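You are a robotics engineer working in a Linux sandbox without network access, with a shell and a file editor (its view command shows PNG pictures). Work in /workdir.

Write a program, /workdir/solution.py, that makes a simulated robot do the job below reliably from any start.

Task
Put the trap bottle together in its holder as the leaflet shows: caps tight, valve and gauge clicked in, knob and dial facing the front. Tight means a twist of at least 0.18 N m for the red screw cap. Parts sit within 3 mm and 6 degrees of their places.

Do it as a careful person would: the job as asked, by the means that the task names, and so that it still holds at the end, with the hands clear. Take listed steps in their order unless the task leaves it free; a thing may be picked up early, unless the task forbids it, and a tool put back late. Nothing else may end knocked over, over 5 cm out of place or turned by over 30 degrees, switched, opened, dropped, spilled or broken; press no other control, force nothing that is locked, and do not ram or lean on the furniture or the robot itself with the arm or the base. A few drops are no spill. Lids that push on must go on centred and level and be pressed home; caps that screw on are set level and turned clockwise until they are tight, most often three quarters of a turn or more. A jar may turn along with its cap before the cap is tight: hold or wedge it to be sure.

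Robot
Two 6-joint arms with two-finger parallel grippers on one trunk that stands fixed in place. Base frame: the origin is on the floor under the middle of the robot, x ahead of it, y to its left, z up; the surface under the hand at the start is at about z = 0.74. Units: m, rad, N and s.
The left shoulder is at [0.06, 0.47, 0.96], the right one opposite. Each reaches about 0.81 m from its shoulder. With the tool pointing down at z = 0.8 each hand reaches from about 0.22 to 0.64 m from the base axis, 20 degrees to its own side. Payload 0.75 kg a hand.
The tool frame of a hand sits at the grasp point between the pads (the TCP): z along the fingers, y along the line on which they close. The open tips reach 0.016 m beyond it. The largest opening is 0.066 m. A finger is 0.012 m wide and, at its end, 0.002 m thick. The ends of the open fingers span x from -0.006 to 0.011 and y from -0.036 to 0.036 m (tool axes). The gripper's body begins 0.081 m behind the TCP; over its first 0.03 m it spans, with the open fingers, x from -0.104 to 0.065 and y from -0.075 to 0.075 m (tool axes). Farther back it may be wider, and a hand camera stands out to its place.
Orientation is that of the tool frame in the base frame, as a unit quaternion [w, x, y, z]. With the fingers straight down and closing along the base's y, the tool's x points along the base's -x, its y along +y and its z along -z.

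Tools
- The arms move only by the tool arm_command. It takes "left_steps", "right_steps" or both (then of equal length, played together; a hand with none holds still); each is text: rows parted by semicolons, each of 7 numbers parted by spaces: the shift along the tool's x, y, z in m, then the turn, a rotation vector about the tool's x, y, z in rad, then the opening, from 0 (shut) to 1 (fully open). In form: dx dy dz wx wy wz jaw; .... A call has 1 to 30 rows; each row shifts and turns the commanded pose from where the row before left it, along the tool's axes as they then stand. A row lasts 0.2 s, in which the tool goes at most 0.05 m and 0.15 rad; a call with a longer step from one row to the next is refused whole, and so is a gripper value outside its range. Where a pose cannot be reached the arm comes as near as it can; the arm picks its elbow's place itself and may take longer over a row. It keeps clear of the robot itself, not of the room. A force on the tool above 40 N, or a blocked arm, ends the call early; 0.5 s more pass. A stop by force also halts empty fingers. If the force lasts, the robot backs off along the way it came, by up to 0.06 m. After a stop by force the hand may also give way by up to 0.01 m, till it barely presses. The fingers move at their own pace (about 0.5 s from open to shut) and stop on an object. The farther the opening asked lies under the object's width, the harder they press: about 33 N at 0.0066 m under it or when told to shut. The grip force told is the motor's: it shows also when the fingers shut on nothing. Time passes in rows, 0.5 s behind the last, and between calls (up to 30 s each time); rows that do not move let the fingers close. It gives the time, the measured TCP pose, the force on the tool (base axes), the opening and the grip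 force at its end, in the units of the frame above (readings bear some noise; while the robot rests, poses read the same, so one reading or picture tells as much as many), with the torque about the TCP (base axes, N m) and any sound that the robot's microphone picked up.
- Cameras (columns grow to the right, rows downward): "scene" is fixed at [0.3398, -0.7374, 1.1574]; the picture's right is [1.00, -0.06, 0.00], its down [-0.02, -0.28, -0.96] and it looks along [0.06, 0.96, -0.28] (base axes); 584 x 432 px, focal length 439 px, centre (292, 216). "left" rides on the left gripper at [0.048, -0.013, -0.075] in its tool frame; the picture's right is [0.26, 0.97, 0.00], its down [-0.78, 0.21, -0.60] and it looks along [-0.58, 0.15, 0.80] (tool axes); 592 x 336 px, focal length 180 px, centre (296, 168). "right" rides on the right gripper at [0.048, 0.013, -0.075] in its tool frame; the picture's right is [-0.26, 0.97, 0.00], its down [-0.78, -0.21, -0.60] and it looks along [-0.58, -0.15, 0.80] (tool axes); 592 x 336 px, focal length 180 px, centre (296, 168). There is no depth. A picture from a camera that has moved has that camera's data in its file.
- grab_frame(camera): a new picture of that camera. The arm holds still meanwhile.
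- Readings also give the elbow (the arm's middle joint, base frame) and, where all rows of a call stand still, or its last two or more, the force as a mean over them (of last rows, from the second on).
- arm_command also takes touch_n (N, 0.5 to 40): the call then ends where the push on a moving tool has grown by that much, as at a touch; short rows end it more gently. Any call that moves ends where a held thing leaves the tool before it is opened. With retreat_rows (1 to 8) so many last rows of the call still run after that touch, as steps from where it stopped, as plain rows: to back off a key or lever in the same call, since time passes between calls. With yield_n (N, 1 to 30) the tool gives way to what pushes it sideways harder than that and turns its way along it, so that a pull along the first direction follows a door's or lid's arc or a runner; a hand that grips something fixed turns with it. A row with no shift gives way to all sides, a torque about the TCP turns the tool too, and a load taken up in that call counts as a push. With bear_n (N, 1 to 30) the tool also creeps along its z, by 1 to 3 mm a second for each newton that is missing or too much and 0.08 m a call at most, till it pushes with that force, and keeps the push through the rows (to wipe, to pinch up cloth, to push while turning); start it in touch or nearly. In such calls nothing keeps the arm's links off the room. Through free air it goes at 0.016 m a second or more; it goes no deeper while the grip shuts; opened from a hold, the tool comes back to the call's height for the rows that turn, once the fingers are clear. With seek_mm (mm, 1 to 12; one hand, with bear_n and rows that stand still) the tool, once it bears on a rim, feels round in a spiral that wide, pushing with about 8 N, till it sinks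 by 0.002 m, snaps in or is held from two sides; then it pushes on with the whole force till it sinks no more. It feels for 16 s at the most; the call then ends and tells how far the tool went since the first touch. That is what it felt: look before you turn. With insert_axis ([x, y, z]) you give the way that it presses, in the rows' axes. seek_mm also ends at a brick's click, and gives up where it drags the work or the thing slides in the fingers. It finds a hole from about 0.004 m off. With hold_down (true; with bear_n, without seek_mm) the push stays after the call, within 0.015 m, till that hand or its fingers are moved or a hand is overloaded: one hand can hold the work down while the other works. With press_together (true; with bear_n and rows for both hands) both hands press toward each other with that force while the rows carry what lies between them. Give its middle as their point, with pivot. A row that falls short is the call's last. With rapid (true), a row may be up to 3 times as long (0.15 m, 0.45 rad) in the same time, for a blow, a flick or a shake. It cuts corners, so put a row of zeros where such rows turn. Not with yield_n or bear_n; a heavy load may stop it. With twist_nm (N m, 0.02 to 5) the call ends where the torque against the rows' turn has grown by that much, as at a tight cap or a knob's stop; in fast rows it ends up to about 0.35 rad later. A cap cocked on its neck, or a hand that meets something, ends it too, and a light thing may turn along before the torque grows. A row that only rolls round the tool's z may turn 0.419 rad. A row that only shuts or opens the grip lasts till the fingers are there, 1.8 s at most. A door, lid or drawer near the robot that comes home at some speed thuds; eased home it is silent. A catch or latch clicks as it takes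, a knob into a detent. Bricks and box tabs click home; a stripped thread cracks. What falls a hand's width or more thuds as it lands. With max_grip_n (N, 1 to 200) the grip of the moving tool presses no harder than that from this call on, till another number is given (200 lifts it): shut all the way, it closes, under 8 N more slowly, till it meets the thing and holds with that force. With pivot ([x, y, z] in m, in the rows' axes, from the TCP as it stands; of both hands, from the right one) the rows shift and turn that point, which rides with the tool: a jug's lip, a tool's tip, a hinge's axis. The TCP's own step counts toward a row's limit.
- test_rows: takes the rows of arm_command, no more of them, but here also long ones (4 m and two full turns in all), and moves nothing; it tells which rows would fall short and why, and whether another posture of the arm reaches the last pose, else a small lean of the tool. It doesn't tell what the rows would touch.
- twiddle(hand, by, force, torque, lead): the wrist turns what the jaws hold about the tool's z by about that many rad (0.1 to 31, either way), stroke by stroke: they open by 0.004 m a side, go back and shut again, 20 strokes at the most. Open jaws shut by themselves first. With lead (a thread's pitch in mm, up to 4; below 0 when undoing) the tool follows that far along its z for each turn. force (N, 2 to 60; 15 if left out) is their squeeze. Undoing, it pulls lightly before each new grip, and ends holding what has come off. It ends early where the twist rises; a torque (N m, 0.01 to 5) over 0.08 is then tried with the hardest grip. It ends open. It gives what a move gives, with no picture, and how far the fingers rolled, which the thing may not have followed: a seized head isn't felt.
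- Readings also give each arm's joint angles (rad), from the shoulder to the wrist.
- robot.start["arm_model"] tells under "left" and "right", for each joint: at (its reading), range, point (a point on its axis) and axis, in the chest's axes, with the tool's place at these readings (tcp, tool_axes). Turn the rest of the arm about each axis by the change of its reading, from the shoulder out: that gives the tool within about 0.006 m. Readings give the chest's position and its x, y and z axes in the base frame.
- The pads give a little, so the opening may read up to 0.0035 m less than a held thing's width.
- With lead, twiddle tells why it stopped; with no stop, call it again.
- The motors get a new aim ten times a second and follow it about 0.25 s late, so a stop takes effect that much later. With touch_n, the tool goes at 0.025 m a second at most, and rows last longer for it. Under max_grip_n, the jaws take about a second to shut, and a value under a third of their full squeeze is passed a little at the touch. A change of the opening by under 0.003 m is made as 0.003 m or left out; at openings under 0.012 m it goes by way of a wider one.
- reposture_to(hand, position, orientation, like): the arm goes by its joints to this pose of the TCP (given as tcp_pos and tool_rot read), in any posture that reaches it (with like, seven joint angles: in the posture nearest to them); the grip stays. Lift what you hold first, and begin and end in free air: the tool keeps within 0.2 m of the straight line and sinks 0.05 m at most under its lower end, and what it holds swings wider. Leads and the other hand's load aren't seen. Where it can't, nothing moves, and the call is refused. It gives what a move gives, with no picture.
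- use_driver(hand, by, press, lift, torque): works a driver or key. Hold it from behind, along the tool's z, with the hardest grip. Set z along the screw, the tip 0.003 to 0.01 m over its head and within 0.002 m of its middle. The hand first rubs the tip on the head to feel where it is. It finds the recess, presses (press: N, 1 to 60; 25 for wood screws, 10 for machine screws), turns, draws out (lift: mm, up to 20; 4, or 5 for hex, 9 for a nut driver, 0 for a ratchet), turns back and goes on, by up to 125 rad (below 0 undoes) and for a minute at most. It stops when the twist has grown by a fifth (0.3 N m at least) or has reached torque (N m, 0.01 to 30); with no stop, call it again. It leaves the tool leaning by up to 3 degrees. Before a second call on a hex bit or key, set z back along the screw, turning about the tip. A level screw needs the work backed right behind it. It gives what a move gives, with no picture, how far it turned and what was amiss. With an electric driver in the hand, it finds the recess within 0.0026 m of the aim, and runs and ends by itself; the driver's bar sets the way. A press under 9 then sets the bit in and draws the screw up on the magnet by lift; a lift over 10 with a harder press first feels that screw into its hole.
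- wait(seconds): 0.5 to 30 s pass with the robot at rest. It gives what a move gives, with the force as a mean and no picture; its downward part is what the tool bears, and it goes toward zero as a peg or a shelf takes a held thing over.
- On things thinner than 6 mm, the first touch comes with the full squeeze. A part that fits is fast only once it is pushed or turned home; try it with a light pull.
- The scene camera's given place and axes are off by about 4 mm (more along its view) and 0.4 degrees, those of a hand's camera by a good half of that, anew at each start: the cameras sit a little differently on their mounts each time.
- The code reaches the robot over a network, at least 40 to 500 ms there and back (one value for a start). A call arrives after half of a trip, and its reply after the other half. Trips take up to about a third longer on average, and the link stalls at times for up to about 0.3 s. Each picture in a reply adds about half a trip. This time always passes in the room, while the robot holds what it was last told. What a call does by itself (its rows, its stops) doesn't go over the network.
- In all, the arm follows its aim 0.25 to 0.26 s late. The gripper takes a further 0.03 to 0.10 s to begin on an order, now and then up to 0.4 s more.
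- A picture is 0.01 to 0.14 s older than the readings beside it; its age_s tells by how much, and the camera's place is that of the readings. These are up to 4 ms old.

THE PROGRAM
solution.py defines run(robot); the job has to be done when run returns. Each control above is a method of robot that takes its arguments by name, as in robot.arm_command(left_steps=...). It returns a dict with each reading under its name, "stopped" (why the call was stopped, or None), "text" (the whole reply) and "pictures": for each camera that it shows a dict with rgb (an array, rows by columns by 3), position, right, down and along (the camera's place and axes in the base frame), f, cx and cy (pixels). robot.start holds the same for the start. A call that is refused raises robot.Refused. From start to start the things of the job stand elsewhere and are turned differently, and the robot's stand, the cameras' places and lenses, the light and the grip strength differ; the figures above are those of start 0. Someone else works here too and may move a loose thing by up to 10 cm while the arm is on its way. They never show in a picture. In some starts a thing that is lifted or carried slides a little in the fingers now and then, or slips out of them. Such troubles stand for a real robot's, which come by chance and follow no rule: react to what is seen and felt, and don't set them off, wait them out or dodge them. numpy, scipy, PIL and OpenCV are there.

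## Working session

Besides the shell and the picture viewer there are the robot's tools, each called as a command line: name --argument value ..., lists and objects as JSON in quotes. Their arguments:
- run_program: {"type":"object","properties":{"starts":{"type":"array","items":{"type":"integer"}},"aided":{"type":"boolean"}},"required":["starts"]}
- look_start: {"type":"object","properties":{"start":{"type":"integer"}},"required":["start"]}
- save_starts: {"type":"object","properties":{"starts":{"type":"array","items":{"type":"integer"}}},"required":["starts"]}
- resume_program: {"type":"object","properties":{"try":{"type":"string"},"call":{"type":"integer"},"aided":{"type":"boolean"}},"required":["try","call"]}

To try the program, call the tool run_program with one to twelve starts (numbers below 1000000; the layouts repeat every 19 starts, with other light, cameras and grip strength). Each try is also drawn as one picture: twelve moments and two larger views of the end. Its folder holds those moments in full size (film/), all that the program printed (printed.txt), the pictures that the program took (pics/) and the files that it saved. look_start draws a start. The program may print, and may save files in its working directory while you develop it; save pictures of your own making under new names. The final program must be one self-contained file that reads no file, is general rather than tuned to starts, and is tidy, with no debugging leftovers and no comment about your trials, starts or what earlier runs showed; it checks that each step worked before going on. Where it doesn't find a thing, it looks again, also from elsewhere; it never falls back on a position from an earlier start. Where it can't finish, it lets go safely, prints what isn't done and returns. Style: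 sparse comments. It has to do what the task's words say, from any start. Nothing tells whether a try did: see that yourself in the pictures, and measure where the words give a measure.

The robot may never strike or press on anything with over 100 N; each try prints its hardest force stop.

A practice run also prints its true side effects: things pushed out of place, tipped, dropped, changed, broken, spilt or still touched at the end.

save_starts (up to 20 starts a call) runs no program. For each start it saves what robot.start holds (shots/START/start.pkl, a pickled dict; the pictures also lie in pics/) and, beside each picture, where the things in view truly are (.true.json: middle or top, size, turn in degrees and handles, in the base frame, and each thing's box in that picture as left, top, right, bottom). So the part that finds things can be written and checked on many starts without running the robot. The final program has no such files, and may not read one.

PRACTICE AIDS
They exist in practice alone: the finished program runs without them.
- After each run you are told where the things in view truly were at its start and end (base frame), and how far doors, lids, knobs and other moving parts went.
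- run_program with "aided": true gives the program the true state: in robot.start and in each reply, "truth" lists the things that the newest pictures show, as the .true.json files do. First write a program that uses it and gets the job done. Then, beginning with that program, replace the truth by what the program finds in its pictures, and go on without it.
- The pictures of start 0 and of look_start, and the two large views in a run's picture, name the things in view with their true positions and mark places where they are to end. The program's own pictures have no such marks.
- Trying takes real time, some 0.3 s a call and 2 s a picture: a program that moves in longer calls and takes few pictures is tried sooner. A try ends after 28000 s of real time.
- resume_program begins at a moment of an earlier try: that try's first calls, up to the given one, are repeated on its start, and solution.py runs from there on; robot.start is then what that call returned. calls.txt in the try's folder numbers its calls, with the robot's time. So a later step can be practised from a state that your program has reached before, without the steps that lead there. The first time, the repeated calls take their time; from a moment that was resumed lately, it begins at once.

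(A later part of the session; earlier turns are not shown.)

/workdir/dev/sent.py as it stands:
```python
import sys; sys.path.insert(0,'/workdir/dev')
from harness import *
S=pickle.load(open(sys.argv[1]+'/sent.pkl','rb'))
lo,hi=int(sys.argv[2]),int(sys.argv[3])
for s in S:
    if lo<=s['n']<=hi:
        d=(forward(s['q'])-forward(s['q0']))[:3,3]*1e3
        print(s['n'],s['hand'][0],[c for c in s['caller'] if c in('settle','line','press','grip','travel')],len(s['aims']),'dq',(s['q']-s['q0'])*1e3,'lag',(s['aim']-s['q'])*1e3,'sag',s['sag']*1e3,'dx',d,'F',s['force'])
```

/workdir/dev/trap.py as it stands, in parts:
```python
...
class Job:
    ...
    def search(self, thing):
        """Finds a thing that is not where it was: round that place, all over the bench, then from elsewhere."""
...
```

run_program --starts '[126,138,139,140,141,142,143,144,145,146,147,148]' --aided true

```text
start 126: the program ran to its end; ended at 903 s after 476 calls; force stops 0; side effects: none; picture: runs/036_start126/film.png
truly, at the start (base frame, m): three-neck bottle middle [0.477, -0.188, 0.81], turned 172.0 degrees; long dip tube middle [0.467, 0.26, 0.833], turned -105.0 degrees; short outlet tube middle [0.453, 0.21, 0.876], turned -105.0 degrees; red screw cap middle [0.309, 0.264, 0.749], turned -110.0 degrees; red screw cap middle [0.315, 0.143, 0.749], turned -48.0 degrees; vent valve middle [0.326, -0.077, 0.782], turned -84.0 degrees; vacuum gauge middle [0.34, -0.141, 0.789], turned -84.0 degrees; fitting block middle [0.337, -0.111, 0.753], turned -84.0 degrees; tube stand middle [0.46, 0.235, 0.806], turned -105.0 degrees; orange lead middle [0.359, -0.352, 0.743]; orange plug middle [0.451, -0.329, 0.746], turned 90.0 degrees
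truly, at the end (base frame, m): three-neck bottle middle [0.467, 0.04, 0.816], turned -91.0 degrees; long dip tube middle [0.482, 0.077, 0.847], turned -76.0 degrees; short outlet tube middle [0.48, 0.003, 0.89], turned -43.0 degrees; red screw cap middle [0.482, 0.077, 0.883], turned -61.0 degrees; red screw cap middle [0.48, 0.003, 0.883], turned -172.0 degrees; vent valve middle [0.473, 0.04, 0.88], turned -91.0 degrees; vacuum gauge middle [0.481, 0.039, 0.936], turned -89.0 degrees; orange lead middle [0.359, -0.542, 0.743]; orange lead middle [0.359, -0.447, 0.743]; orange plug middle [0.451, -0.566, 0.746], turned 90.0 degrees; orange plug middle [0.451, -0.519, 0.746], turned 90.0 degrees; orange plug middle [0.451, -0.471, 0.746], turned 90.0 degrees; orange plug middle [0.451, -0.424, 0.746], turned 90.0 degrees; orange lead middle [0.359, -0.352, 0.743]; orange plug middle [0.451, -0.376, 0.746], turned 90.0 degrees; cartridge block middle [0.538, 0.635, 0.749], turned -90.0 degrees
done bottle 37
done long tube 41
done short tube 45
done left cap 95
done right cap 100
done valve 41
done gauge 69

start 138: the program ran to its end; ended at 915 s after 497 calls; force stops 0; side effects: none; picture: runs/036_start138/film.png
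truly, at the start (base frame, m): three-neck bottle middle [0.484, -0.227, 0.81], turned -2.0 degrees; long dip tube middle [0.571, 0.114, 0.833], turned -78.0 degrees; short outlet tube middle [0.582, 0.064, 0.876], turned -78.0 degrees; red screw cap middle [0.452, 0.202, 0.749], turned 38.0 degrees; red screw cap middle [0.349, 0.12, 0.749], turned -97.0 degrees; vent valve middle [0.291, -0.027, 0.782], turned -85.0 degrees; vacuum gauge middle [0.304, -0.091, 0.789], turned -85.0 degrees; yellow vial middle [0.46, 0.765, 0.774], turned -90.0 degrees; blue vial middle [0.512, 0.765, 0.774], turned -90.0 degrees; fitting block middle [0.302, -0.061, 0.753], turned -85.0 degrees; orange lead middle [0.359, -0.352, 0.743]; orange plug middle [0.451, -0.329, 0.746], turned 90.0 degrees; tap block middle [0.538, 0.7, 0.749], turned -90.0 degrees; red vial middle [0.564, 0.765, 0.774], turned -90.0 degrees; vial block middle [0.538, 0.765, 0.749], turned -90.0 degrees; cartridge block middle [0.538, 0.635, 0.749], turned -90.0 degrees
truly, at the end (base frame, m): three-neck bottle middle [0.468, 0.042, 0.816], turned -91.0 degrees; long dip tube middle [0.482, 0.079, 0.847], turned -92.0 degrees; short outlet tube middle [0.481, 0.005, 0.89], turned -91.0 degrees; red screw cap middle [0.482, 0.079, 0.883], turned 83.0 degrees; red screw cap middle [0.481, 0.005, 0.883], turned 10.0 degrees; vent valve middle [0.473, 0.042, 0.88], turned -90.0 degrees; vacuum gauge middle [0.482, 0.042, 0.936], turned -91.0 degrees; orange lead middle [0.359, -0.542, 0.743]; orange lead middle [0.359, -0.447, 0.743]; orange plug middle [0.451, -0.566, 0.746], turned 90.0 degrees; orange plug middle [0.451, -0.519, 0.746], turned 90.0 degrees; orange plug middle [0.451, -0.471, 0.746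], turned 90.0 degrees; orange plug middle [0.451, -0.424, 0.746], turned 90.0 degrees; orange lead middle [0.359, -0.352, 0.743]; orange plug middle [0.451, -0.376, 0.746], turned 90.0 degrees; yellow vial middle [0.46, 0.765, 0.774], turned -90.0 degrees
done bottle 61
done long tube 44
done short tube 46
done left cap 101
done right cap 109
done valve 44

start 139: the program ran to its end; ended at 984 s after 556 calls; force stops 0; side effects: none; picture: runs/036_start139/film.png
truly, at the start (base frame, m): three-neck bottle middle [0.443, -0.209, 0.81], turned 14.0 degrees; long dip tube middle [0.54, 0.234, 0.833], turned -79.0 degrees; short outlet tube middle [0.55, 0.183, 0.876], turned -79.0 degrees; red screw cap middle [0.296, 0.21, 0.749], turned -158.0 degrees; red screw cap middle [0.382, 0.181, 0.749], turned -62.0 degrees; vent valve middle [0.361, 0.004, 0.782], turned -92.0 degrees; vacuum gauge middle [0.367, -0.061, 0.789], turned -92.0 degrees; yellow vial middle [0.46, 0.765, 0.774], turned -90.0 degrees; fitting block middle [0.368, -0.031, 0.753], turned -92.0 degrees; blue vial middle [0.512, 0.765, 0.774], turned -90.0 degrees; red vial middle [0.564, 0.765, 0.774], turned -90.0 degrees; vial block middle [0.538, 0.765, 0.749], turned -90.0 degrees; tap block middle [0.538, 0.7, 0.749], turned -90.0 degrees; cartridge block middle [0.538, 0.635, 0.749], turned -90.0 degrees; valve part block middle [0.448, 0.95, 0.749], turned -90.0 degrees; green vial middle [0.616, 0.765, 0.774], turned -90.0 degrees
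truly, at the end (base frame, m): three-neck bottle middle [0.47, 0.04, 0.816], turned -92.0 degrees; long dip tube middle [0.485, 0.076, 0.847], turned -62.0 degrees; short outlet tube middle [0.482, 0.002, 0.89], turned -64.0 degrees; red screw cap middle [0.485, 0.076, 0.883], turned -105.0 degrees; red screw cap middle [0.482, 0.002, 0.883], turned 174.0 degrees; vent valve middle [0.476, 0.039, 0.88], turned -92.0 degrees; vacuum gauge middle [0.486, 0.037, 0.937], turned -88.0 degrees; orange lead middle [0.359, -0.542, 0.743]; orange lead middle [0.359, -0.447, 0.743]; orange plug middle [0.451, -0.566, 0.746], turned 90.0 degrees; orange plug middle [0.451, -0.519, 0.746], turned 90.0 degrees; orange plug middle [0.451, -0.471, 0.746], turned 90.0 degrees; orange plug middle [0.451, -0.424, 0.746], turned 90.0 degrees; orange lead middle [0.359, -0.352, 0.743]; orange plug middle [0.451, -0.376, 0.746], turned 90.0 degrees; yellow vial middle [0.46, 0.765, 0.774], turned -90.0 degrees
done bottle 61
done long tube 44
done short tube 40
done left cap 102
done right cap 99
done valve 44
508 917s TROUBLE the gauge does not go in
done gauge 119

start 140: the program ran to its end; ended at 850 s after 511 calls; force stops 0; side effects: none; picture: runs/036_start140/film.png
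truly, at the start (base frame, m): three-neck bottle middle [0.444, -0.173, 0.81], turned 2.0 degrees; long dip tube middle [0.597, 0.236, 0.833], turned -103.0 degrees; short outlet tube middle [0.585, 0.185, 0.876], turned -103.0 degrees; red screw cap middle [0.325, 0.256, 0.749], turned -63.0 degrees; red screw cap middle [0.347, 0.109, 0.749], turned -165.0 degrees; vent valve middle [0.312, -0.119, 0.782], turned -102.0 degrees; vacuum gauge middle [0.306, -0.184, 0.789], turned -102.0 degrees; yellow vial middle [0.46, 0.765, 0.774], turned -90.0 degrees; blue vial middle [0.512, 0.765, 0.774], turned -90.0 degrees; fitting block middle [0.312, -0.155, 0.753], turned -102.0 degrees; tap block middle [0.538, 0.7, 0.749], turned -90.0 degrees; red vial middle [0.564, 0.765, 0.774], turned -90.0 degrees; vial block middle [0.538, 0.765, 0.749], turned -90.0 degrees; cartridge block middle [0.538, 0.635, 0.749], turned -90.0 degrees; valve part block middle [0.448, 0.95, 0.749], turned -90.0 degrees; green vial middle [0.616, 0.765, 0.774], turned -90.0 degrees
truly, at the end (base frame, m): three-neck bottle middle [0.469, 0.039, 0.816], turned -94.0 degrees; long dip tube middle [0.485, 0.075, 0.847], turned -95.0 degrees; short outlet tube middle [0.48, 0.002, 0.89], turned -94.0 degrees; red screw cap middle [0.485, 0.075, 0.883], turned 160.0 degrees; red screw cap middle [0.48, 0.002, 0.883], turned -73.0 degrees; vent valve middle [0.474, 0.039, 0.88], turned -92.0 degrees; vacuum gauge middle [0.482, 0.039, 0.936], turned -90.0 degrees; orange lead middle [0.359, -0.542, 0.743]; orange lead middle [0.359, -0.447, 0.743]; orange plug middle [0.451, -0.566, 0.746], turned 90.0 degrees; orange plug middle [0.451, -0.519, 0.746], turned 90.0 degrees; orange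 plug middle [0.451, -0.471, 0.746], turned 90.0 degrees; orange plug middle [0.451, -0.424, 0.746], turned 90.0 degrees; orange lead middle [0.359, -0.352, 0.743]; cartridge block middle [0.538, 0.635, 0.749], turned -90.0 degrees; yellow vial middle [0.46, 0.765, 0.774], turned -90.0 degrees
done bottle 66
done long tube 70
done short tube 44
done left cap 101
done right cap 97
done valve 45
done gauge 41

start 141: the program ran to its end; ended at 768 s after 428 calls; force stops 0; side effects: none; picture: runs/036_start141/film.png
truly, at the start (base frame, m): three-neck bottle middle [0.492, -0.156, 0.81], turned 124.0 degrees; long dip tube middle [0.514, 0.255, 0.833], turned -63.0 degrees; short outlet tube middle [0.538, 0.209, 0.876], turned -63.0 degrees; red screw cap middle [0.403, 0.237, 0.749], turned -87.0 degrees; red screw cap middle [0.341, -0.012, 0.749], turned -113.0 degrees; vent valve middle [0.34, -0.143, 0.782], turned -103.0 degrees; vacuum gauge middle [0.334, -0.208, 0.789], turned -103.0 degrees; fitting block middle [0.34, -0.179, 0.753], turned -103.0 degrees; orange lead middle [0.359, -0.352, 0.743]; orange plug middle [0.451, -0.329, 0.746], turned 90.0 degrees; yellow vial middle [0.46, 0.765, 0.774], turned -90.0 degrees; orange plug middle [0.451, -0.376, 0.746], turned 90.0 degrees; blue vial middle [0.512, 0.765, 0.774], turned -90.0 degrees; orange plug middle [0.451, -0.424, 0.746], turned 90.0 degrees; orange lead middle [0.359, -0.447, 0.743]; tap block middle [0.538, 0.7, 0.749], turned -90.0 degrees
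truly, at the end (base frame, m): three-neck bottle middle [0.468, 0.039, 0.816], turned -93.0 degrees; long dip tube middle [0.484, 0.075, 0.847], turned -49.0 degrees; short outlet tube middle [0.48, 0.002, 0.89], turned -39.0 degrees; red screw cap middle [0.484, 0.075, 0.883], turned -58.0 degrees; red screw cap middle [0.48, 0.002, 0.883], turned 16.0 degrees; vent valve middle [0.474, 0.037, 0.88], turned -89.0 degrees; vacuum gauge middle [0.481, 0.036, 0.936], turned -92.0 degrees; orange lead middle [0.359, -0.542, 0.743]; orange lead middle [0.359, -0.447, 0.743]; orange plug middle [0.451, -0.566, 0.746], turned 90.0 degrees; orange plug middle [0.451, -0.519, 0.746], turned 90.0 degrees; orange plug middle [0.451, -0.471, 0.746], turned 90.0 degrees; orange plug middle [0.451, -0.424, 0.746], turned 90.0 degrees; orange lead middle [0.359, -0.352, 0.743]; cartridge block middle [0.538, 0.635, 0.749], turned -90.0 degrees; yellow vial middle [0.46, 0.765, 0.774], turned -90.0 degrees
done bottle 33
done long tube 43
done short tube 42
done left cap 91
done right cap 94
done valve 42
done gauge 36

start 142: the program ran to its end; ended at 962 s after 507 calls; force stops 0; side effects: none; picture: runs/036_start142/film.png
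truly, at the start (base frame, m): three-neck bottle middle [0.523, -0.042, 0.81], turned -64.0 degrees; long dip tube middle [0.511, 0.332, 0.833], turned -103.0 degrees; short outlet tube middle [0.499, 0.281, 0.876], turned -103.0 degrees; red screw cap middle [0.371, 0.206, 0.749], turned -177.0 degrees; red screw cap middle [0.397, 0.112, 0.749], turned -178.0 degrees; vent valve middle [0.313, -0.002, 0.782], turned -62.0 degrees; vacuum gauge middle [0.35, -0.056, 0.789], turned -62.0 degrees; fitting block middle [0.336, -0.03, 0.753], turned -62.0 degrees; orange lead middle [0.359, -0.302, 0.743]; tube stand middle [0.505, 0.307, 0.806], turned -103.0 degrees; orange plug middle [0.451, -0.279, 0.746], turned 90.0 degrees
truly, at the end (base frame, m): three-neck bottle middle [0.467, 0.091, 0.816], turned -93.0 degrees; long dip tube middle [0.482, 0.127, 0.847], turned -93.0 degrees; short outlet tube middle [0.479, 0.053, 0.89], turned -78.0 degrees; red screw cap middle [0.482, 0.127, 0.883], turned -131.0 degrees; red screw cap middle [0.479, 0.053, 0.883], turned -80.0 degrees; vent valve middle [0.472, 0.09, 0.879], turned -91.0 degrees; vacuum gauge middle [0.48, 0.09, 0.936], turned -90.0 degrees; orange lead middle [0.359, -0.492, 0.743]; orange plug middle [0.451, -0.516, 0.746], turned 90.0 degrees; orange plug middle [0.451, -0.469, 0.746], turned 90.0 degrees; orange lead middle [0.359, -0.397, 0.743]; orange plug middle [0.451, -0.421, 0.746], turned 90.0 degrees; orange plug middle [0.451, -0.374, 0.746], turned 90.0 degrees; cartridge block middle [0.538, 0.685, 0.749], turned -90.0 degrees; tube stand middle [0.505, 0.307, 0.806], turned -103.0 degrees; orange lead middle [0.359, -0.302, 0.743]
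done bottle 40
done long tube 40
done short tube 48
done left cap 98
267 507s TROUBLE the right cap is not where it was
done right cap 144
done valve 45
done gauge 44

start 143: the program ran to its end; ended at 985 s after 481 calls; force stops 0; side effects: none; picture: runs/036_start143/film.png
truly, at the start (base frame, m): three-neck bottle middle [0.461, -0.201, 0.81], turned 83.0 degrees; long dip tube middle [0.504, 0.153, 0.833], turned -107.0 degrees; short outlet tube middle [0.489, 0.103, 0.876], turned -107.0 degrees; red screw cap middle [0.347, 0.169, 0.749], turned -111.0 degrees; red screw cap middle [0.35, -0.018, 0.749], turned -177.0 degrees; vent valve middle [0.306, -0.135, 0.782], turned -72.0 degrees; vacuum gauge middle [0.334, -0.194, 0.789], turned -72.0 degrees; fitting block middle [0.325, -0.166, 0.753], turned -72.0 degrees; tube stand middle [0.496, 0.128, 0.806], turned -107.0 degrees; orange plug middle [0.451, -0.429, 0.746], turned 90.0 degrees; orange lead middle [0.359, -0.452, 0.743]; orange plug middle [0.451, -0.476, 0.746], turned 90.0 degrees; orange plug middle [0.451, -0.524, 0.746], turned 90.0 degrees; leaflet middle [0.706, -0.028, 0.873], turned -103.0 degrees; orange lead middle [0.359, -0.547, 0.743]; orange plug middle [0.451, -0.571, 0.746], turned 90.0 degrees
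truly, at the end (base frame, m): three-neck bottle middle [0.468, -0.061, 0.816], turned -94.0 degrees; long dip tube middle [0.484, -0.025, 0.847], turned -20.0 degrees; short outlet tube middle [0.479, -0.098, 0.89], turned -96.0 degrees; red screw cap middle [0.484, -0.025, 0.883], turned -1.0 degrees; red screw cap middle [0.479, -0.098, 0.883], turned -24.0 degrees; vent valve middle [0.474, -0.062, 0.88], turned -90.0 degrees; vacuum gauge middle [0.482, -0.062, 0.936], turned -91.0 degrees; orange lead middle [0.359, -0.547, 0.743]; orange lead middle [0.359, -0.642, 0.743]; orange lead middle [0.359, -0.452, 0.743]; yellow vial middle [0.46, 0.665, 0.774], turned -90.0 degrees; orange plug middle [0.451, -0.571, 0.746], turned 90.0 degrees; orange plug middle [0.451, -0.524, 0.746], turned 90.0 degrees; orange plug middle [0.451, -0.619, 0.746], turned 90.0 degrees; orange plug middle [0.451, -0.476, 0.746], turned 90.0 degrees; orange plug middle [0.451, -0.666, 0.746], turned 90.0 degrees
done bottle 36
done long tube 70
done short tube 41
done left cap 98
done right cap 109
done valve 39
done gauge 41

start 144: the program ran to its end; ended at 773 s after 443 calls; force stops 0; side effects: none; picture: runs/036_start144/film.png
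truly, at the start (base frame, m): three-neck bottle middle [0.491, -0.18, 0.81], turned 160.0 degrees; long dip tube middle [0.556, 0.267, 0.833], turned -98.0 degrees; short outlet tube middle [0.548, 0.216, 0.876], turned -98.0 degrees; red screw cap middle [0.305, 0.235, 0.749], turned -95.0 degrees; red screw cap middle [0.396, 0.104, 0.749], turned -179.0 degrees; vent valve middle [0.338, -0.054, 0.782], turned -89.0 degrees; vacuum gauge middle [0.347, -0.119, 0.789], turned -89.0 degrees; fitting block middle [0.347, -0.089, 0.753], turned -89.0 degrees; yellow vial middle [0.46, 0.765, 0.774], turned -90.0 degrees; blue vial middle [0.512, 0.765, 0.774], turned -90.0 degrees; orange lead middle [0.359, -0.352, 0.743]; orange plug middle [0.451, -0.329, 0.746], turned 90.0 degrees; red vial middle [0.564, 0.765, 0.774], turned -90.0 degrees; tap block middle [0.538, 0.7, 0.749], turned -90.0 degrees; vial block middle [0.538, 0.765, 0.749], turned -90.0 degrees; orange plug middle [0.451, -0.376, 0.746], turned 90.0 degrees
truly, at the end (base frame, m): three-neck bottle middle [0.469, 0.04, 0.816], turned -94.0 degrees; long dip tube middle [0.485, 0.076, 0.847], turned -94.0 degrees; short outlet tube middle [0.48, 0.002, 0.89], turned -73.0 degrees; red screw cap middle [0.485, 0.076, 0.883], turned -61.0 degrees; red screw cap middle [0.48, 0.002, 0.883], turned 30.0 degrees; vent valve middle [0.475, 0.039, 0.88], turned -91.0 degrees; vacuum gauge middle [0.483, 0.038, 0.936], turned -93.0 degrees; orange lead middle [0.359, -0.542, 0.743]; orange lead middle [0.359, -0.447, 0.743]; orange plug middle [0.451, -0.566, 0.746], turned 90.0 degrees; orange plug middle [0.451, -0.519, 0.746], turned 90.0 degrees; orange plug middle [0.451, -0.471, 0.746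], turned 90.0 degrees; orange plug middle [0.451, -0.424, 0.746], turned 90.0 degrees; orange lead middle [0.359, -0.352, 0.743]; yellow vial middle [0.46, 0.765, 0.774], turned -90.0 degrees; orange plug middle [0.451, -0.376, 0.746], turned 90.0 degrees
done bottle 42
done long tube 46
done short tube 36
done left cap 92
done valve 46
done gauge 42

start 145: the program ran to its end; ended at 915 s after 510 calls; force stops 0; side effects: none; picture: runs/036_start145/film.png
truly, at the start (base frame, m): three-neck bottle middle [0.477, -0.188, 0.81], turned 172.0 degrees; long dip tube middle [0.467, 0.26, 0.833], turned -105.0 degrees; short outlet tube middle [0.453, 0.21, 0.876], turned -105.0 degrees; red screw cap middle [0.309, 0.264, 0.749], turned -110.0 degrees; red screw cap middle [0.315, 0.143, 0.749], turned -48.0 degrees; vent valve middle [0.326, -0.077, 0.782], turned -84.0 degrees; vacuum gauge middle [0.34, -0.141, 0.789], turned -84.0 degrees; fitting block middle [0.337, -0.111, 0.753], turned -84.0 degrees; tube stand middle [0.46, 0.235, 0.806], turned -105.0 degrees; orange lead middle [0.359, -0.352, 0.743]; orange plug middle [0.451, -0.329, 0.746], turned 90.0 degrees; orange plug middle [0.451, -0.376, 0.746], turned 90.0 degrees; orange lead middle [0.359, -0.447, 0.743]; orange plug middle [0.451, -0.424, 0.746], turned 90.0 degrees; orange plug middle [0.451, -0.471, 0.746], turned 90.0 degrees
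truly, at the end (base frame, m): three-neck bottle middle [0.469, 0.04, 0.816], turned -94.0 degrees; long dip tube middle [0.485, 0.076, 0.847], turned -64.0 degrees; short outlet tube middle [0.48, 0.002, 0.89], turned -50.0 degrees; red screw cap middle [0.485, 0.076, 0.883], turned -84.0 degrees; red screw cap middle [0.48, 0.002, 0.883], turned 38.0 degrees; vent valve middle [0.475, 0.039, 0.88], turned -92.0 degrees; vacuum gauge middle [0.484, 0.038, 0.936], turned -91.0 degrees; orange lead middle [0.359, -0.542, 0.743]; orange lead middle [0.359, -0.447, 0.743]; orange plug middle [0.451, -0.566, 0.746], turned 90.0 degrees; orange plug middle [0.451, -0.519, 0.746], turned 90.0 degrees; orange plug middle [0.451, -0.471, 0.746], turned 90.0 degrees; orange plug middle [0.451, -0.424, 0.746], turned 90.0 degrees; orange lead middle [0.359, -0.352, 0.743]; orange plug middle [0.451, -0.376, 0.746], turned 90.0 degrees; cartridge block middle [0.538, 0.635, 0.749], turned -90.0 degrees
done bottle 43
done long tube 45
done short tube 42
done left cap 100
done right cap 107
done valve 46
done gauge 80

start 146: the program ran to its end; ended at 1078 s after 534 calls; force stops 0; side effects: none; picture: runs/036_start146/film.png
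truly, at the start (base frame, m): three-neck bottle middle [0.538, -0.173, 0.81], turned -86.0 degrees; long dip tube middle [0.542, 0.208, 0.833], turned -71.0 degrees; short outlet tube middle [0.559, 0.158, 0.876], turned -71.0 degrees; red screw cap middle [0.336, 0.24, 0.749], turned -69.0 degrees; red screw cap middle [0.388, 0.161, 0.749], turned -86.0 degrees; vent valve middle [0.35, 0.02, 0.782], turned -91.0 degrees; vacuum gauge middle [0.357, -0.045, 0.789], turned -91.0 degrees; fitting block middle [0.357, -0.015, 0.753], turned -91.0 degrees; tube stand middle [0.551, 0.183, 0.806], turned -71.0 degrees; orange plug middle [0.451, -0.329, 0.746], turned 90.0 degrees; orange lead middle [0.359, -0.352, 0.743]; orange plug middle [0.451, -0.376, 0.746], turned 90.0 degrees; orange plug middle [0.451, -0.424, 0.746], turned 90.0 degrees; leaflet middle [0.732, -0.021, 0.873], turned -90.0 degrees; orange lead middle [0.359, -0.447, 0.743]
truly, at the end (base frame, m): three-neck bottle middle [0.469, 0.04, 0.816], turned -94.0 degrees; long dip tube middle [0.485, 0.075, 0.847], turned -67.0 degrees; short outlet tube middle [0.48, 0.002, 0.89], turned -65.0 degrees; red screw cap middle [0.485, 0.076, 0.883], turned -38.0 degrees; red screw cap middle [0.481, 0.002, 0.883], turned 148.0 degrees; vent valve middle [0.475, 0.039, 0.88], turned -92.0 degrees; vacuum gauge middle [0.483, 0.038, 0.936], turned -92.0 degrees; orange lead middle [0.359, -0.542, 0.743]; orange lead middle [0.359, -0.447, 0.743]; orange plug middle [0.451, -0.566, 0.746], turned 90.0 degrees; orange plug middle [0.451, -0.519, 0.746], turned 90.0 degrees; orange plug middle [0.451, -0.471, 0.746], turned 90.0 degrees; orange plug middle [0.451, -0.424, 0.746], turned 90.0 degrees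; orange lead middle [0.359, -0.352, 0.743]; orange plug middle [0.451, -0.376, 0.746], turned 90.0 degrees; yellow vial middle [0.46, 0.765, 0.774], turned -90.0 degrees
done bottle 41
done long tube 47
done short tube 41
done left cap 115
done right cap 104
done valve 56
done gauge 83

start 147: the program ran to its end; ended at 840 s after 479 calls; force stops 0; side effects: none; picture: runs/036_start147/film.png
truly, at the start (base frame, m): three-neck bottle middle [0.51, -0.131, 0.81], turned -84.0 degrees; long dip tube middle [0.477, 0.282, 0.833], turned -101.0 degrees; short outlet tube middle [0.467, 0.231, 0.876], turned -101.0 degrees; red screw cap middle [0.348, 0.222, 0.749], turned -65.0 degrees; red screw cap middle [0.319, 0.118, 0.749], turned -84.0 degrees; vent valve middle [0.321, -0.124, 0.782], turned -71.0 degrees; vacuum gauge middle [0.35, -0.183, 0.789], turned -71.0 degrees; fitting block middle [0.34, -0.155, 0.753], turned -71.0 degrees; tube stand middle [0.472, 0.256, 0.806], turned -101.0 degrees; orange lead middle [0.359, -0.352, 0.743]; orange plug middle [0.451, -0.329, 0.746], turned 90.0 degrees; orange plug middle [0.451, -0.376, 0.746], turned 90.0 degrees; orange plug middle [0.451, -0.424, 0.746], turned 90.0 degrees; orange lead middle [0.359, -0.447, 0.743]
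truly, at the end (base frame, m): three-neck bottle middle [0.468, 0.04, 0.816], turned -94.0 degrees; long dip tube middle [0.484, 0.076, 0.847], turned -64.0 degrees; short outlet tube middle [0.479, 0.002, 0.89], turned -49.0 degrees; red screw cap middle [0.484, 0.076, 0.883], turned -70.0 degrees; red screw cap middle [0.479, 0.002, 0.883], turned -9.0 degrees; vent valve middle [0.473, 0.039, 0.88], turned -92.0 degrees; vacuum gauge middle [0.481, 0.038, 0.936], turned -93.0 degrees; orange lead middle [0.359, -0.542, 0.743]; orange lead middle [0.359, -0.447, 0.743]; orange plug middle [0.451, -0.566, 0.746], turned 90.0 degrees; orange plug middle [0.451, -0.519, 0.746], turned 90.0 degrees; orange plug middle [0.451, -0.471, 0.746], turned 90.0 degrees; orange plug middle [0.451, -0.424, 0.746], turned 90.0 degrees; orange lead middle [0.359, -0.352, 0.743]; cartridge block middle [0.538, 0.635, 0.749], turned -90.0 degrees; orange plug middle [0.451, -0.376, 0.746], turned 90.0 degrees
done bottle 43
done long tube 45
done short tube 47
done left cap 102
done right cap 108
done valve 42
done gauge 45

start 148: the simulator could not run this start; take another
```

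```bash
cd /workdir; for s in 139 145; do echo "## $s"; sed -n '/DONE valve/,$p' runs/036_start$s/log.txt | grep -v "== stage" | cut -c1-175 | sed 's/  */ /g' | head -70; done
```

```text
## 139
 428 813s DONE valve
 428 813s plan [('left', 'lean 40', 'valve', 'tilt 1')]
 432 825s confirm gauge like 0.37 own 0.28 moved [ -0.3 0. -0.1 -0.2 3.5 -18.4]
 truth gauge: d[ 6.7 -1.9 0.1] yaw -92/-92 tilt 0.3/0
 434 828s confirm gauge like 0.41 own 0.34 moved [ 0.8 -0.3 -0.1 1.5 -3.5 -33.5]
 truth gauge: d[ 6. -1.6 0. ] yaw -94/-92 tilt 0.4/0
 442 838s inspect gauge like 0.35 gap 21.1 [0. 0. 0.]
 truth gauge: d[ 7.1 -2.7 -0.1] yaw -95/-95 tilt 1.2/1
 442 838s plan [('left', 'lean 40', 'valve', 'tilt 1')]
 444 842s inspect gauge like 0.34 gap 21.1 [0. 0. 0.]
 truth gauge: d[ 8.2 -2.6 -0.8] yaw -90/-90 tilt 1.6/1
 451 853s locate gauge like 0.35 [[0.49, 227.82], [0.52, 222.58]] change [ 1.2 -1.1 0.6 9. -1.7 -3.1] off [ 0.7 0.4 19.9 9.2 3.3 -4.9]
 truth gauge: d[ 7.6 -1.1 -0.1] yaw -91/-90 tilt 1.0/0 | valve: d[ 6.5 -1.4 -0.3] yaw -91/-91 tilt 1.2/1
 454 858s lower gauge settled 0.4 to -1.0 [ 1.6 -3.6 10.9] [ 0.2 2.3 12.8]
 457 859s locate gauge like 0.36 [[0.5, 224.52], [0.5, 223.05]] change [ 1.3 -1.5 -0.3 11.7 -5. -15. ] off [ 0.2 -0.6 19. 10.7 -4.3 -15.2]
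 truth gauge: d[ 6.9 -0.8 0.3] yaw -91/-90 tilt 1.8/1 | valve: d[ 6.7 -1.2 0.1] yaw -90/-91 tilt 1.9/2
 462 867s lower gauge settled 0.3 to -1.0 [ 0.9 -2.6 10.8] [-2.2 2.8 8.6]
 466 869s locate gauge like 0.35 [[0.52, 220.51], [0.5, 214.06]] change [ 0.4 -0.3 -0.2 3.8 10.6 2.3] off [-0. 0.9 17.9 10.7 5.9 5.4]
 truth gauge: d[ 6.4 -0.8 0.3] yaw -90/-89 tilt 1.8/1 | valve: d[ 6.7 -1.3 0.3] yaw -91/-91 tilt 2.4/2
 476 882s lower gauge settled 1.4 to -1.0 [-1.4 -3.5 10.9] [-1. 0.8 12. ]
 480 884s locate gauge like 0.35 [[0.51, 220.13], [0.48, 224.33]] change [ -0.7 -0.3 0.5 -13.4 -9.8 13.7] off [ -1.2 -0.3 20.2 -12.2 -10.1 15.4]
 truth gauge: d[ 6.2 -1. 0.3] yaw -90/-89 tilt 2.8/3 | valve: d[ 6.4 -1.2 -0. ] yaw -91/-91 tilt 1.9/2
 489 896s lower gauge settled 0.4 to -1.0 [ 2.9 -2. 11.1] [ 1.1 1.6 10.6]
 492 898s locate gauge like 0.36 [[0.49, 223.8], [0.41, 218.18]] change [ 0.4 -0.3 0.5 -38.6 15.2 -12. ] off [ -0.6 -0.6 20. -35.3 13.2 -4.3]
 truth gauge: d[ 6.7 -1. 0.1] yaw -91/-89 tilt 3.3/3 | valve: d[ 6.6 -1.2 0. ] yaw -91/-91 tilt 2.2/2
 502 911s lower gauge settled 1.4 to -1.0 [ 1.7 -5.2 11.4] [ 0.1 1.7 11.6]
 506 913s locate gauge like 0.32 [[0.46, 224.11], [0.48, 225.99]] change [ 0.6 0. -0.5 3.7 -5.4 2. ] off [ 0.2 0.1 15.5 3.3 -8.6 7.4]
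 truth gauge: d[ 6.8 -1.6 -0. ] yaw -91/-89 tilt 2.9/3 | valve: d[ 6.6 -1. 0.4] yaw -91/-91 tilt 2.5/2
 508 917s lower gauge settled 0.2 to -1.0 [-0.2 -1.1 8.9] [-1.9 2.2 5.8]
 508 917s TROUBLE the gauge does not go in
 511 920s inspect gauge like 0.36 gap 21.1 [0. 0. 0.]
 truth gauge: d[ 6.6 -0.7 0.6] yaw -91/-89 tilt 2.3/2
 511 920s plan [('left', 'lean 42', 'valve', 'tilt 2')]
 514 926s inspect gauge like 0.33 gap 21.1 [0. 0. 0.]
 truth gauge: d[ 6.7 -1.4 0.5] yaw -90/-88 tilt 2.5/2
 520 935s locate gauge like 0.31 [[0.46, 223.87], [0.46, 218.04]] change [ 0.5 -0.5 -0.2 0.6 0.1 18.9] off [ 0.3 -0.6 17.1 -0.4 -2.9 31.9]
 truth gauge: d[ 6.1 -0.7 0.6] yaw -90/-89 tilt 3.0/2 | valve: d[ 6. -1.1 0.5] yaw -92/-92 tilt 2.9/3
 528 946s lower gauge settled 0.1 to -1.0 [ 1.3 -3.6 10.4] [-0.6 2.5 10.9]
 531 947s locate gauge like 0.32 [[0.47, 223.79], [0.41, 221.62]] change [ -0.5 -0.6 0.2 -5.8 10.6 -18.8] off [-0.7 0.6 20.3 0.3 11.2 -5.4]
 truth gauge: d[ 6.7 -1.6 0.8] yaw -91/-90 tilt 2.4/2 | valve: d[ 6.7 -0.7 0.5] yaw -91/-91 tilt 2.9/3
 534 950s locate gauge like 0.30 [[0.48, 228.25], [0.41, 223.57]] change [ 0.3 -0.3 -0.4 -4. -2.6 -12.9] off [-0.2 -0.3 18.2 -4.9 -2.8 0.2]
 truth gauge: d[ 6.7 -0.8 -0.2] yaw -90/-89 tilt 3.4/3 | valve: d[ 6.6 -0.7 0.7] yaw -90/-91 tilt 3.2/3
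 538 956s lower gauge settled 0.4 to -1.0 [-0.6 -0.3 0.8] [-0.5 0.5 4.1]
 539 957s press 6 sunk 0.2 [-0.8 -0.2 0.6] [-1.3 0.2 9.8]
 540 959s press 11 sunk 0.2 [-0.7 -0.1 0.6] [-3.1 1.4 12.8]
 541 960s press 16 sunk 0.4 [-0.6 -0.1 0.4] [-0.2 0.9 18.5]
 [542 962s] heard: snap
 542 962s press 20 sunk 1.3 [-1.1 0. -0.5] [-0.8 2.2 20.3]
 547 966s locate gauge like 0.33 [[0.48, 254.88], [0.49, 246.63]] change [ 0.7 0.1 -1. -2.7 -0.6 27.3] off [ 0.7 0.1 0. -2.7 -0.6 38.3]
 truth gauge: d[ 6.8 -1.6 -0.4] yaw -89/-88 tilt 3.1/2 | valve: d[ 6.7 -1.8 0.5] yaw -91/-92 tilt 3.0/2
 547 966s DONE gauge
## 145
 421 798s DONE valve
 421 798s plan [('left', 'lean 40', 'valve', 'tilt 1')]
 426 814s confirm gauge like 0.39 own 0.29 moved [ 0.6 -0.2 0. -0.4 -2.5 4.3]
 truth gauge: d[3.8 3.8 0.3] yaw -82/-84 tilt 1.1/0
 428 816s confirm gauge like 0.41 own 0.31 moved [ 0.4 0.1 0. 0.6 -3.2 -9.2]
 truth gauge: d[3.5 3.7 0.3] yaw -83/-84 tilt 1.3/0
 437 826s inspect gauge like 0.31 gap 21.3 [0. 0. 0.]
 truth gauge: d[ 3.5 5.9 -1.3] yaw -83/-83 tilt 1.7/1
 437 826s plan [('left', 'lean 40', 'valve', 'tilt 1')]
 439 831s inspect gauge like 0.29 gap 21.1 [0. 0. 0.]
 truth gauge: d[2.7 6.5 0.7] yaw -90/-90 tilt 1.7/4
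 445 840s locate gauge like 0.32 [[0.44, 215.01], [0.46, 234.0]] change [ 1.3 2.7 -1.2 36.4 4.5 -2.3] off [ 0. 1.9 16.9 39.7 2.6 -3. ]
 truth gauge: d[2.4 4.8 0.3] yaw -90/-90 tilt 3.5/4 | valve: d[ 2.2 4.2 -0.1] yaw -90/-92 tilt 1.2/1
 449 844s locate gauge like 0.32 [[0.43, 215.19], [0.46, 230.16]] change [ -0. 0.9 0.1 7.4 -3.4 -12.5] off [ -2. 0.6 17.5 6.7 -10.5 -12. ]
 truth gauge: d[ 2.4 4.9 -0.2] yaw -90/-90 tilt 2.0/1 | valve: d[ 2. 4.2 -0.2] yaw -89/-92 tilt 1.5/1
 454 851s lower gauge settled 0.5 to -1.0 [ 2.3 -2.5 11.7] [0.4 2.2 8.9]
 459 854s locate gauge like 0.32 [[0.46, 211.0], [0.49, 232.42]] change [ 1.7 -1.6 -0.3 22.3 11.8 28. ] off [ 2.2 -3.2 16.1 21.5 7.8 28.9]
 truth gauge: d[1.6 4.7 0.5] yaw -89/-89 tilt 1.9/1 | valve: d[2.4 4.3 0.1] yaw -91/-92 tilt 1.1/1
 463 857s locate gauge like 0.32 [[0.44, 211.02], [0.48, 231.67]] change [-0. -0.3 0.4 7. -1.8 -8.4] off [-0.6 -1.5 18.3 7.4 -2.3 -6.9]
 truth gauge: d[1.6 4.2 0.4] yaw -90/-91 tilt 1.3/0 | valve: d[ 2.4 4.3 -0.2] yaw -90/-92 tilt 1.0/1
 472 868s lower gauge settled 0.3 to -1.0 [ 0.6 -3.6 10.9] [-0.5 2.7 10.6]
 478 872s locate gauge like 0.31 [[0.41, 211.04], [0.49, 229.01]] change [ 0.6 -1.4 -0.2 11.1 9.2 29.1] off [ 0.2 -1.9 16. 10.2 10.8 32.3]
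 truth gauge: d[2.3 4.2 0.4] yaw -90/-90 tilt 0.7/1 | valve: d[1.7 5. 0.2] yaw -92/-92 tilt 1.5/2
 484 878s locate gauge like 0.33 [[0.49, 210.92], [0.46, 233.88]] change [ 0.2 -0.4 -0.1 -4.6 2.6 -15.4] off [ -0.5 -0.9 18.3 -1.5 2.9 -14.4]
 truth gauge: d[2.5 4.7 0.8] yaw -91/-92 tilt 1.6/1 | valve: d[1.8 4.8 0.3] yaw -91/-92 tilt 1.7/2
 492 888s lower gauge settled 0.5 to -1.0 [-2.3 -0.5 2. ] [-1. 1.4 2.7]
 493 889s press 6 sunk 0.3 [-2.1 -0.5 1.7] [-5.1 2. 6. ]
 494 891s press 11 sunk 0.4 [-1.5 -0.6 1.6] [-2.1 0.8 12.9]
 495 892s press 16 sunk 0.6 [-1.5 -0.7 1.4] [ 2.3 -1.4 17.9]
 [496 893s] heard: snap
 496 893s press 20 sunk 1.6 [-1.9 -0.6 0.4] [ 3.4 -2.3 22.2]
 501 898s locate gauge like 0.36 [[0.51, 247.72], [0.55, 252.93]] change [ 0.2 0. -1.4 0.5 -2.3 9.4] off [ 0.2 0. -0.4 0.5 -2.3 15.2]
 truth gauge: d[3.1 4.1 0.3] yaw -91/-91 tilt 1.7/1 | valve: d[2.5 4. 0.4] yaw -92/-92 tilt 1.6/1
 501 898s DONE gauge
```

```bash
cd /workdir/dev; cat > t34.py <<'E'
import glob,re,sys,collections
import numpy as np
R=collections.defaultdict(list)
for f in sorted(sum([glob.glob('/workdir/runs/%s*/log.txt'%b) for b in sys.argv[1:]],[])):
    hand=None; seq=collections.defaultdict(list); last=None
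    for l in open(f):
        m=re.search(r"plan \[\('(\w+)', 'lean (\d+)'",l)
        if m: hand=m.group(1)[0]+m.group(2)
        m=re.search(r'lower (.*?) settled ([\d.]+) to ([-\d.]+) \[(.*?)\] \[(.*?)\]',l)
        if m:
            name,to,v=m.group(1),float(m.group(3)),np.array(m.group(4).split(),float)
            rest={'bottle':0,'long tube':4.5,'short tube':4.5,'valve':11.3,'gauge':1}.get(name,9)
            if v[2]>max(to,rest)+4.5: seq[name].append('%s:MISS%s@%s'%(hand,v[:2],m.group(2)))
            elif to<rest: seq[name].append(hand+':ok')
    for n,s in seq.items(): R[n].append((f.split('/')[-2][-3:],s))
for n,r in R.items():
    print(n,'first-try %d/%d'%(sum('ok' in s[0] for _,s in r),len(r)))
    for k,s in r:
        if any('MISS' in x for x in s) or n=='gauge': print('    ',k,' '.join(s)[:200])
E
python t34.py 032 036; python sent.py ../runs/036_start139 449 462
```

```text
bottle first-try 23/23
long tube first-try 22/23
     116 l45:MISS[ 1.  -3.5]@0.9 l45:ok
short tube first-try 23/23
left cap first-try 23/23
right cap first-try 23/23
valve first-try 21/23
     115 l35:MISS[ 1.9 -2.5]@1.4 l35:ok
     123 l25:MISS[ 1.1 -1.4]@2.5 l25:ok
gauge first-try 13/21
     114 l40:MISS[ 4.7 -4.4]@1.5 l40:ok
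     115 l50:ok
     117 r50:MISS[1.9 2.5]@0.4 r50:ok
     118 l40:MISS[ 3.  -0.8]@0.6 l40:ok
     119 r50:ok
     120 l40:ok
     121 l50:ok
     122 r50:ok
     124 r40:ok
     125 r50:MISS[2.9 1.9]@0.4 r50:ok
     126 l40:MISS[ 1.8 -3.8]@0.5 l40:ok
     138 r50:ok
     139 l40:MISS[ 1.6 -3.6]@0.4 l40:MISS[ 0.9 -2.6]@0.3 l40:MISS[-1.4 -3.5]@1.4 l40:MISS[ 2.9 -2. ]@0.4 l40:MISS[ 1.7 -5.2]@1.4 l40:MISS[-0.2 -1.1]@0.2 l42:MISS[ 1.3 -3.6]@0.1 l42:ok
     140 l50:ok
     141 r50:ok
     142 l30:ok
     143 r40:ok
     144 r50:ok
     145 l40:MISS[ 2.3 -2.5]@0.5 l40:MISS[ 0.6 -3.6]@0.3 l40:ok
     146 l40:MISS[ 1.7 -2.2]@0.7 l40:MISS[ 1.8 -2.7]@2.1 l40:ok
     147 r50:ok
449 l ['settle'] 1 dq [ 0.8 -0.  -7.5  4.2 14.   4.2] lag [  2.7 -32.2  -9.8   4.4  -2.7  -2. ] sag [ -3.5 -32.8  -3.7   4.3  -5.5  -3.4] dx [-0.7  0.9  1.7] F [-2.2  1.8 -1.3]
452 l ['line'] 1 dq [ -1.    3.9  15.9   6.7 -15.4  -8.9] lag [ -7.2 -17.   -1.5   8.9  -3.8  -6.6] sag [ -2.1 -32.8  -2.    4.3  -5.9  -3.4] dx [ 0.3  1.2 -8.1] F [-0.2  0.9 -0.6]
453 l ['settle'] 1 dq [ -1.7   6.9 -18.7   4.3  15.   -0.6] lag [ -5.8 -23.2  -6.3   5.2  -9.    3.7] sag [ -2.4 -32.1  -6.5   4.9  -3.1  -2.8] dx [-0.1 -1.3  1.6] F [-5.8  3.5 -0.9]
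454 l ['line'] 4 dq [  1.8  -6.2  31.4 -31.8 -43.2  29.3] lag [ -3.6  -6.2  17.4  16.3 -11.3   4.1] sag [ -2.4 -32.1  -1.6   4.9  -7.8  -1.7] dx [ 1.4 -2.3 -2.5] F [ 0.2  2.3 12.8]
455 l ['line'] 1 dq [ -0.9   1.  -37.7  35.2  48.8 -34.5] lag [ -6.7 -49.5  -4.2   5.4 -10.   -6.7] sag [ -2.4 -32.1  -1.6   4.9  -7.8  -1.7] dx [-0.7  2.8  7.3] F [ 0.1 -0.2 -1.4]
458 l ['line'] 1 dq [ -7.1  -7.6  19.3  11.6 -26.5 -12. ] lag [ -6.6 -43.3  11.9  11.2 -13.9 -11.1] sag [ -2.4 -32.1   1.8   3.4 -10.6  -2. ] dx [-0.5 -1.2 -2.4] F [ 3.5 -2.3 -1. ]
459 l ['settle'] 1 dq [ -0.6   8.5   2.7   6.9   0.2 -12.6] lag [ -2.1 -21.2  -0.    7.8 -10.5  -2.1] sag [ -2.5 -30.5   2.1   7.  -10.5  -5.7] dx [-0.2  1.  -6.8] F [-4.3  3.8  0.2]
460 l ['settle'] 1 dq [ 0.3  0.4 -9.5 -5.5  3.4  5.4] lag [ -2.4 -53.1  -0.    5.  -13.9   5.5] sag [ -2.5 -33.1   2.1   5.6 -10.5  -1.6] dx [ 0.6 -1.5  3.6] F [-0.5 -0.4 -3.4]
461 l ['settle'] 1 dq [ -0.3  -8.1  14.1   2.5 -10.5   7.7] lag [ -2.1 -47.8   4.9   9.5  -6.9  -0.4] sag [ -2.5 -35.9   2.1   5.6 -10.5   0.1] dx [-0.3  1.1 -0. ] F [ 6.9 -5.2 -0.8]
462 l ['line'] 4 dq [  0.9   0.   16.5 -22.4 -23.9  21.8] lag [ -3.   -7.   16.9  11.3 -14.1   5.8] sag [ -2.5 -34.6  -1.3   5.6  -7.    0.1] dx [ 0.4 -2.  -2.7] F [-2.2  2.8  8.6]
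```

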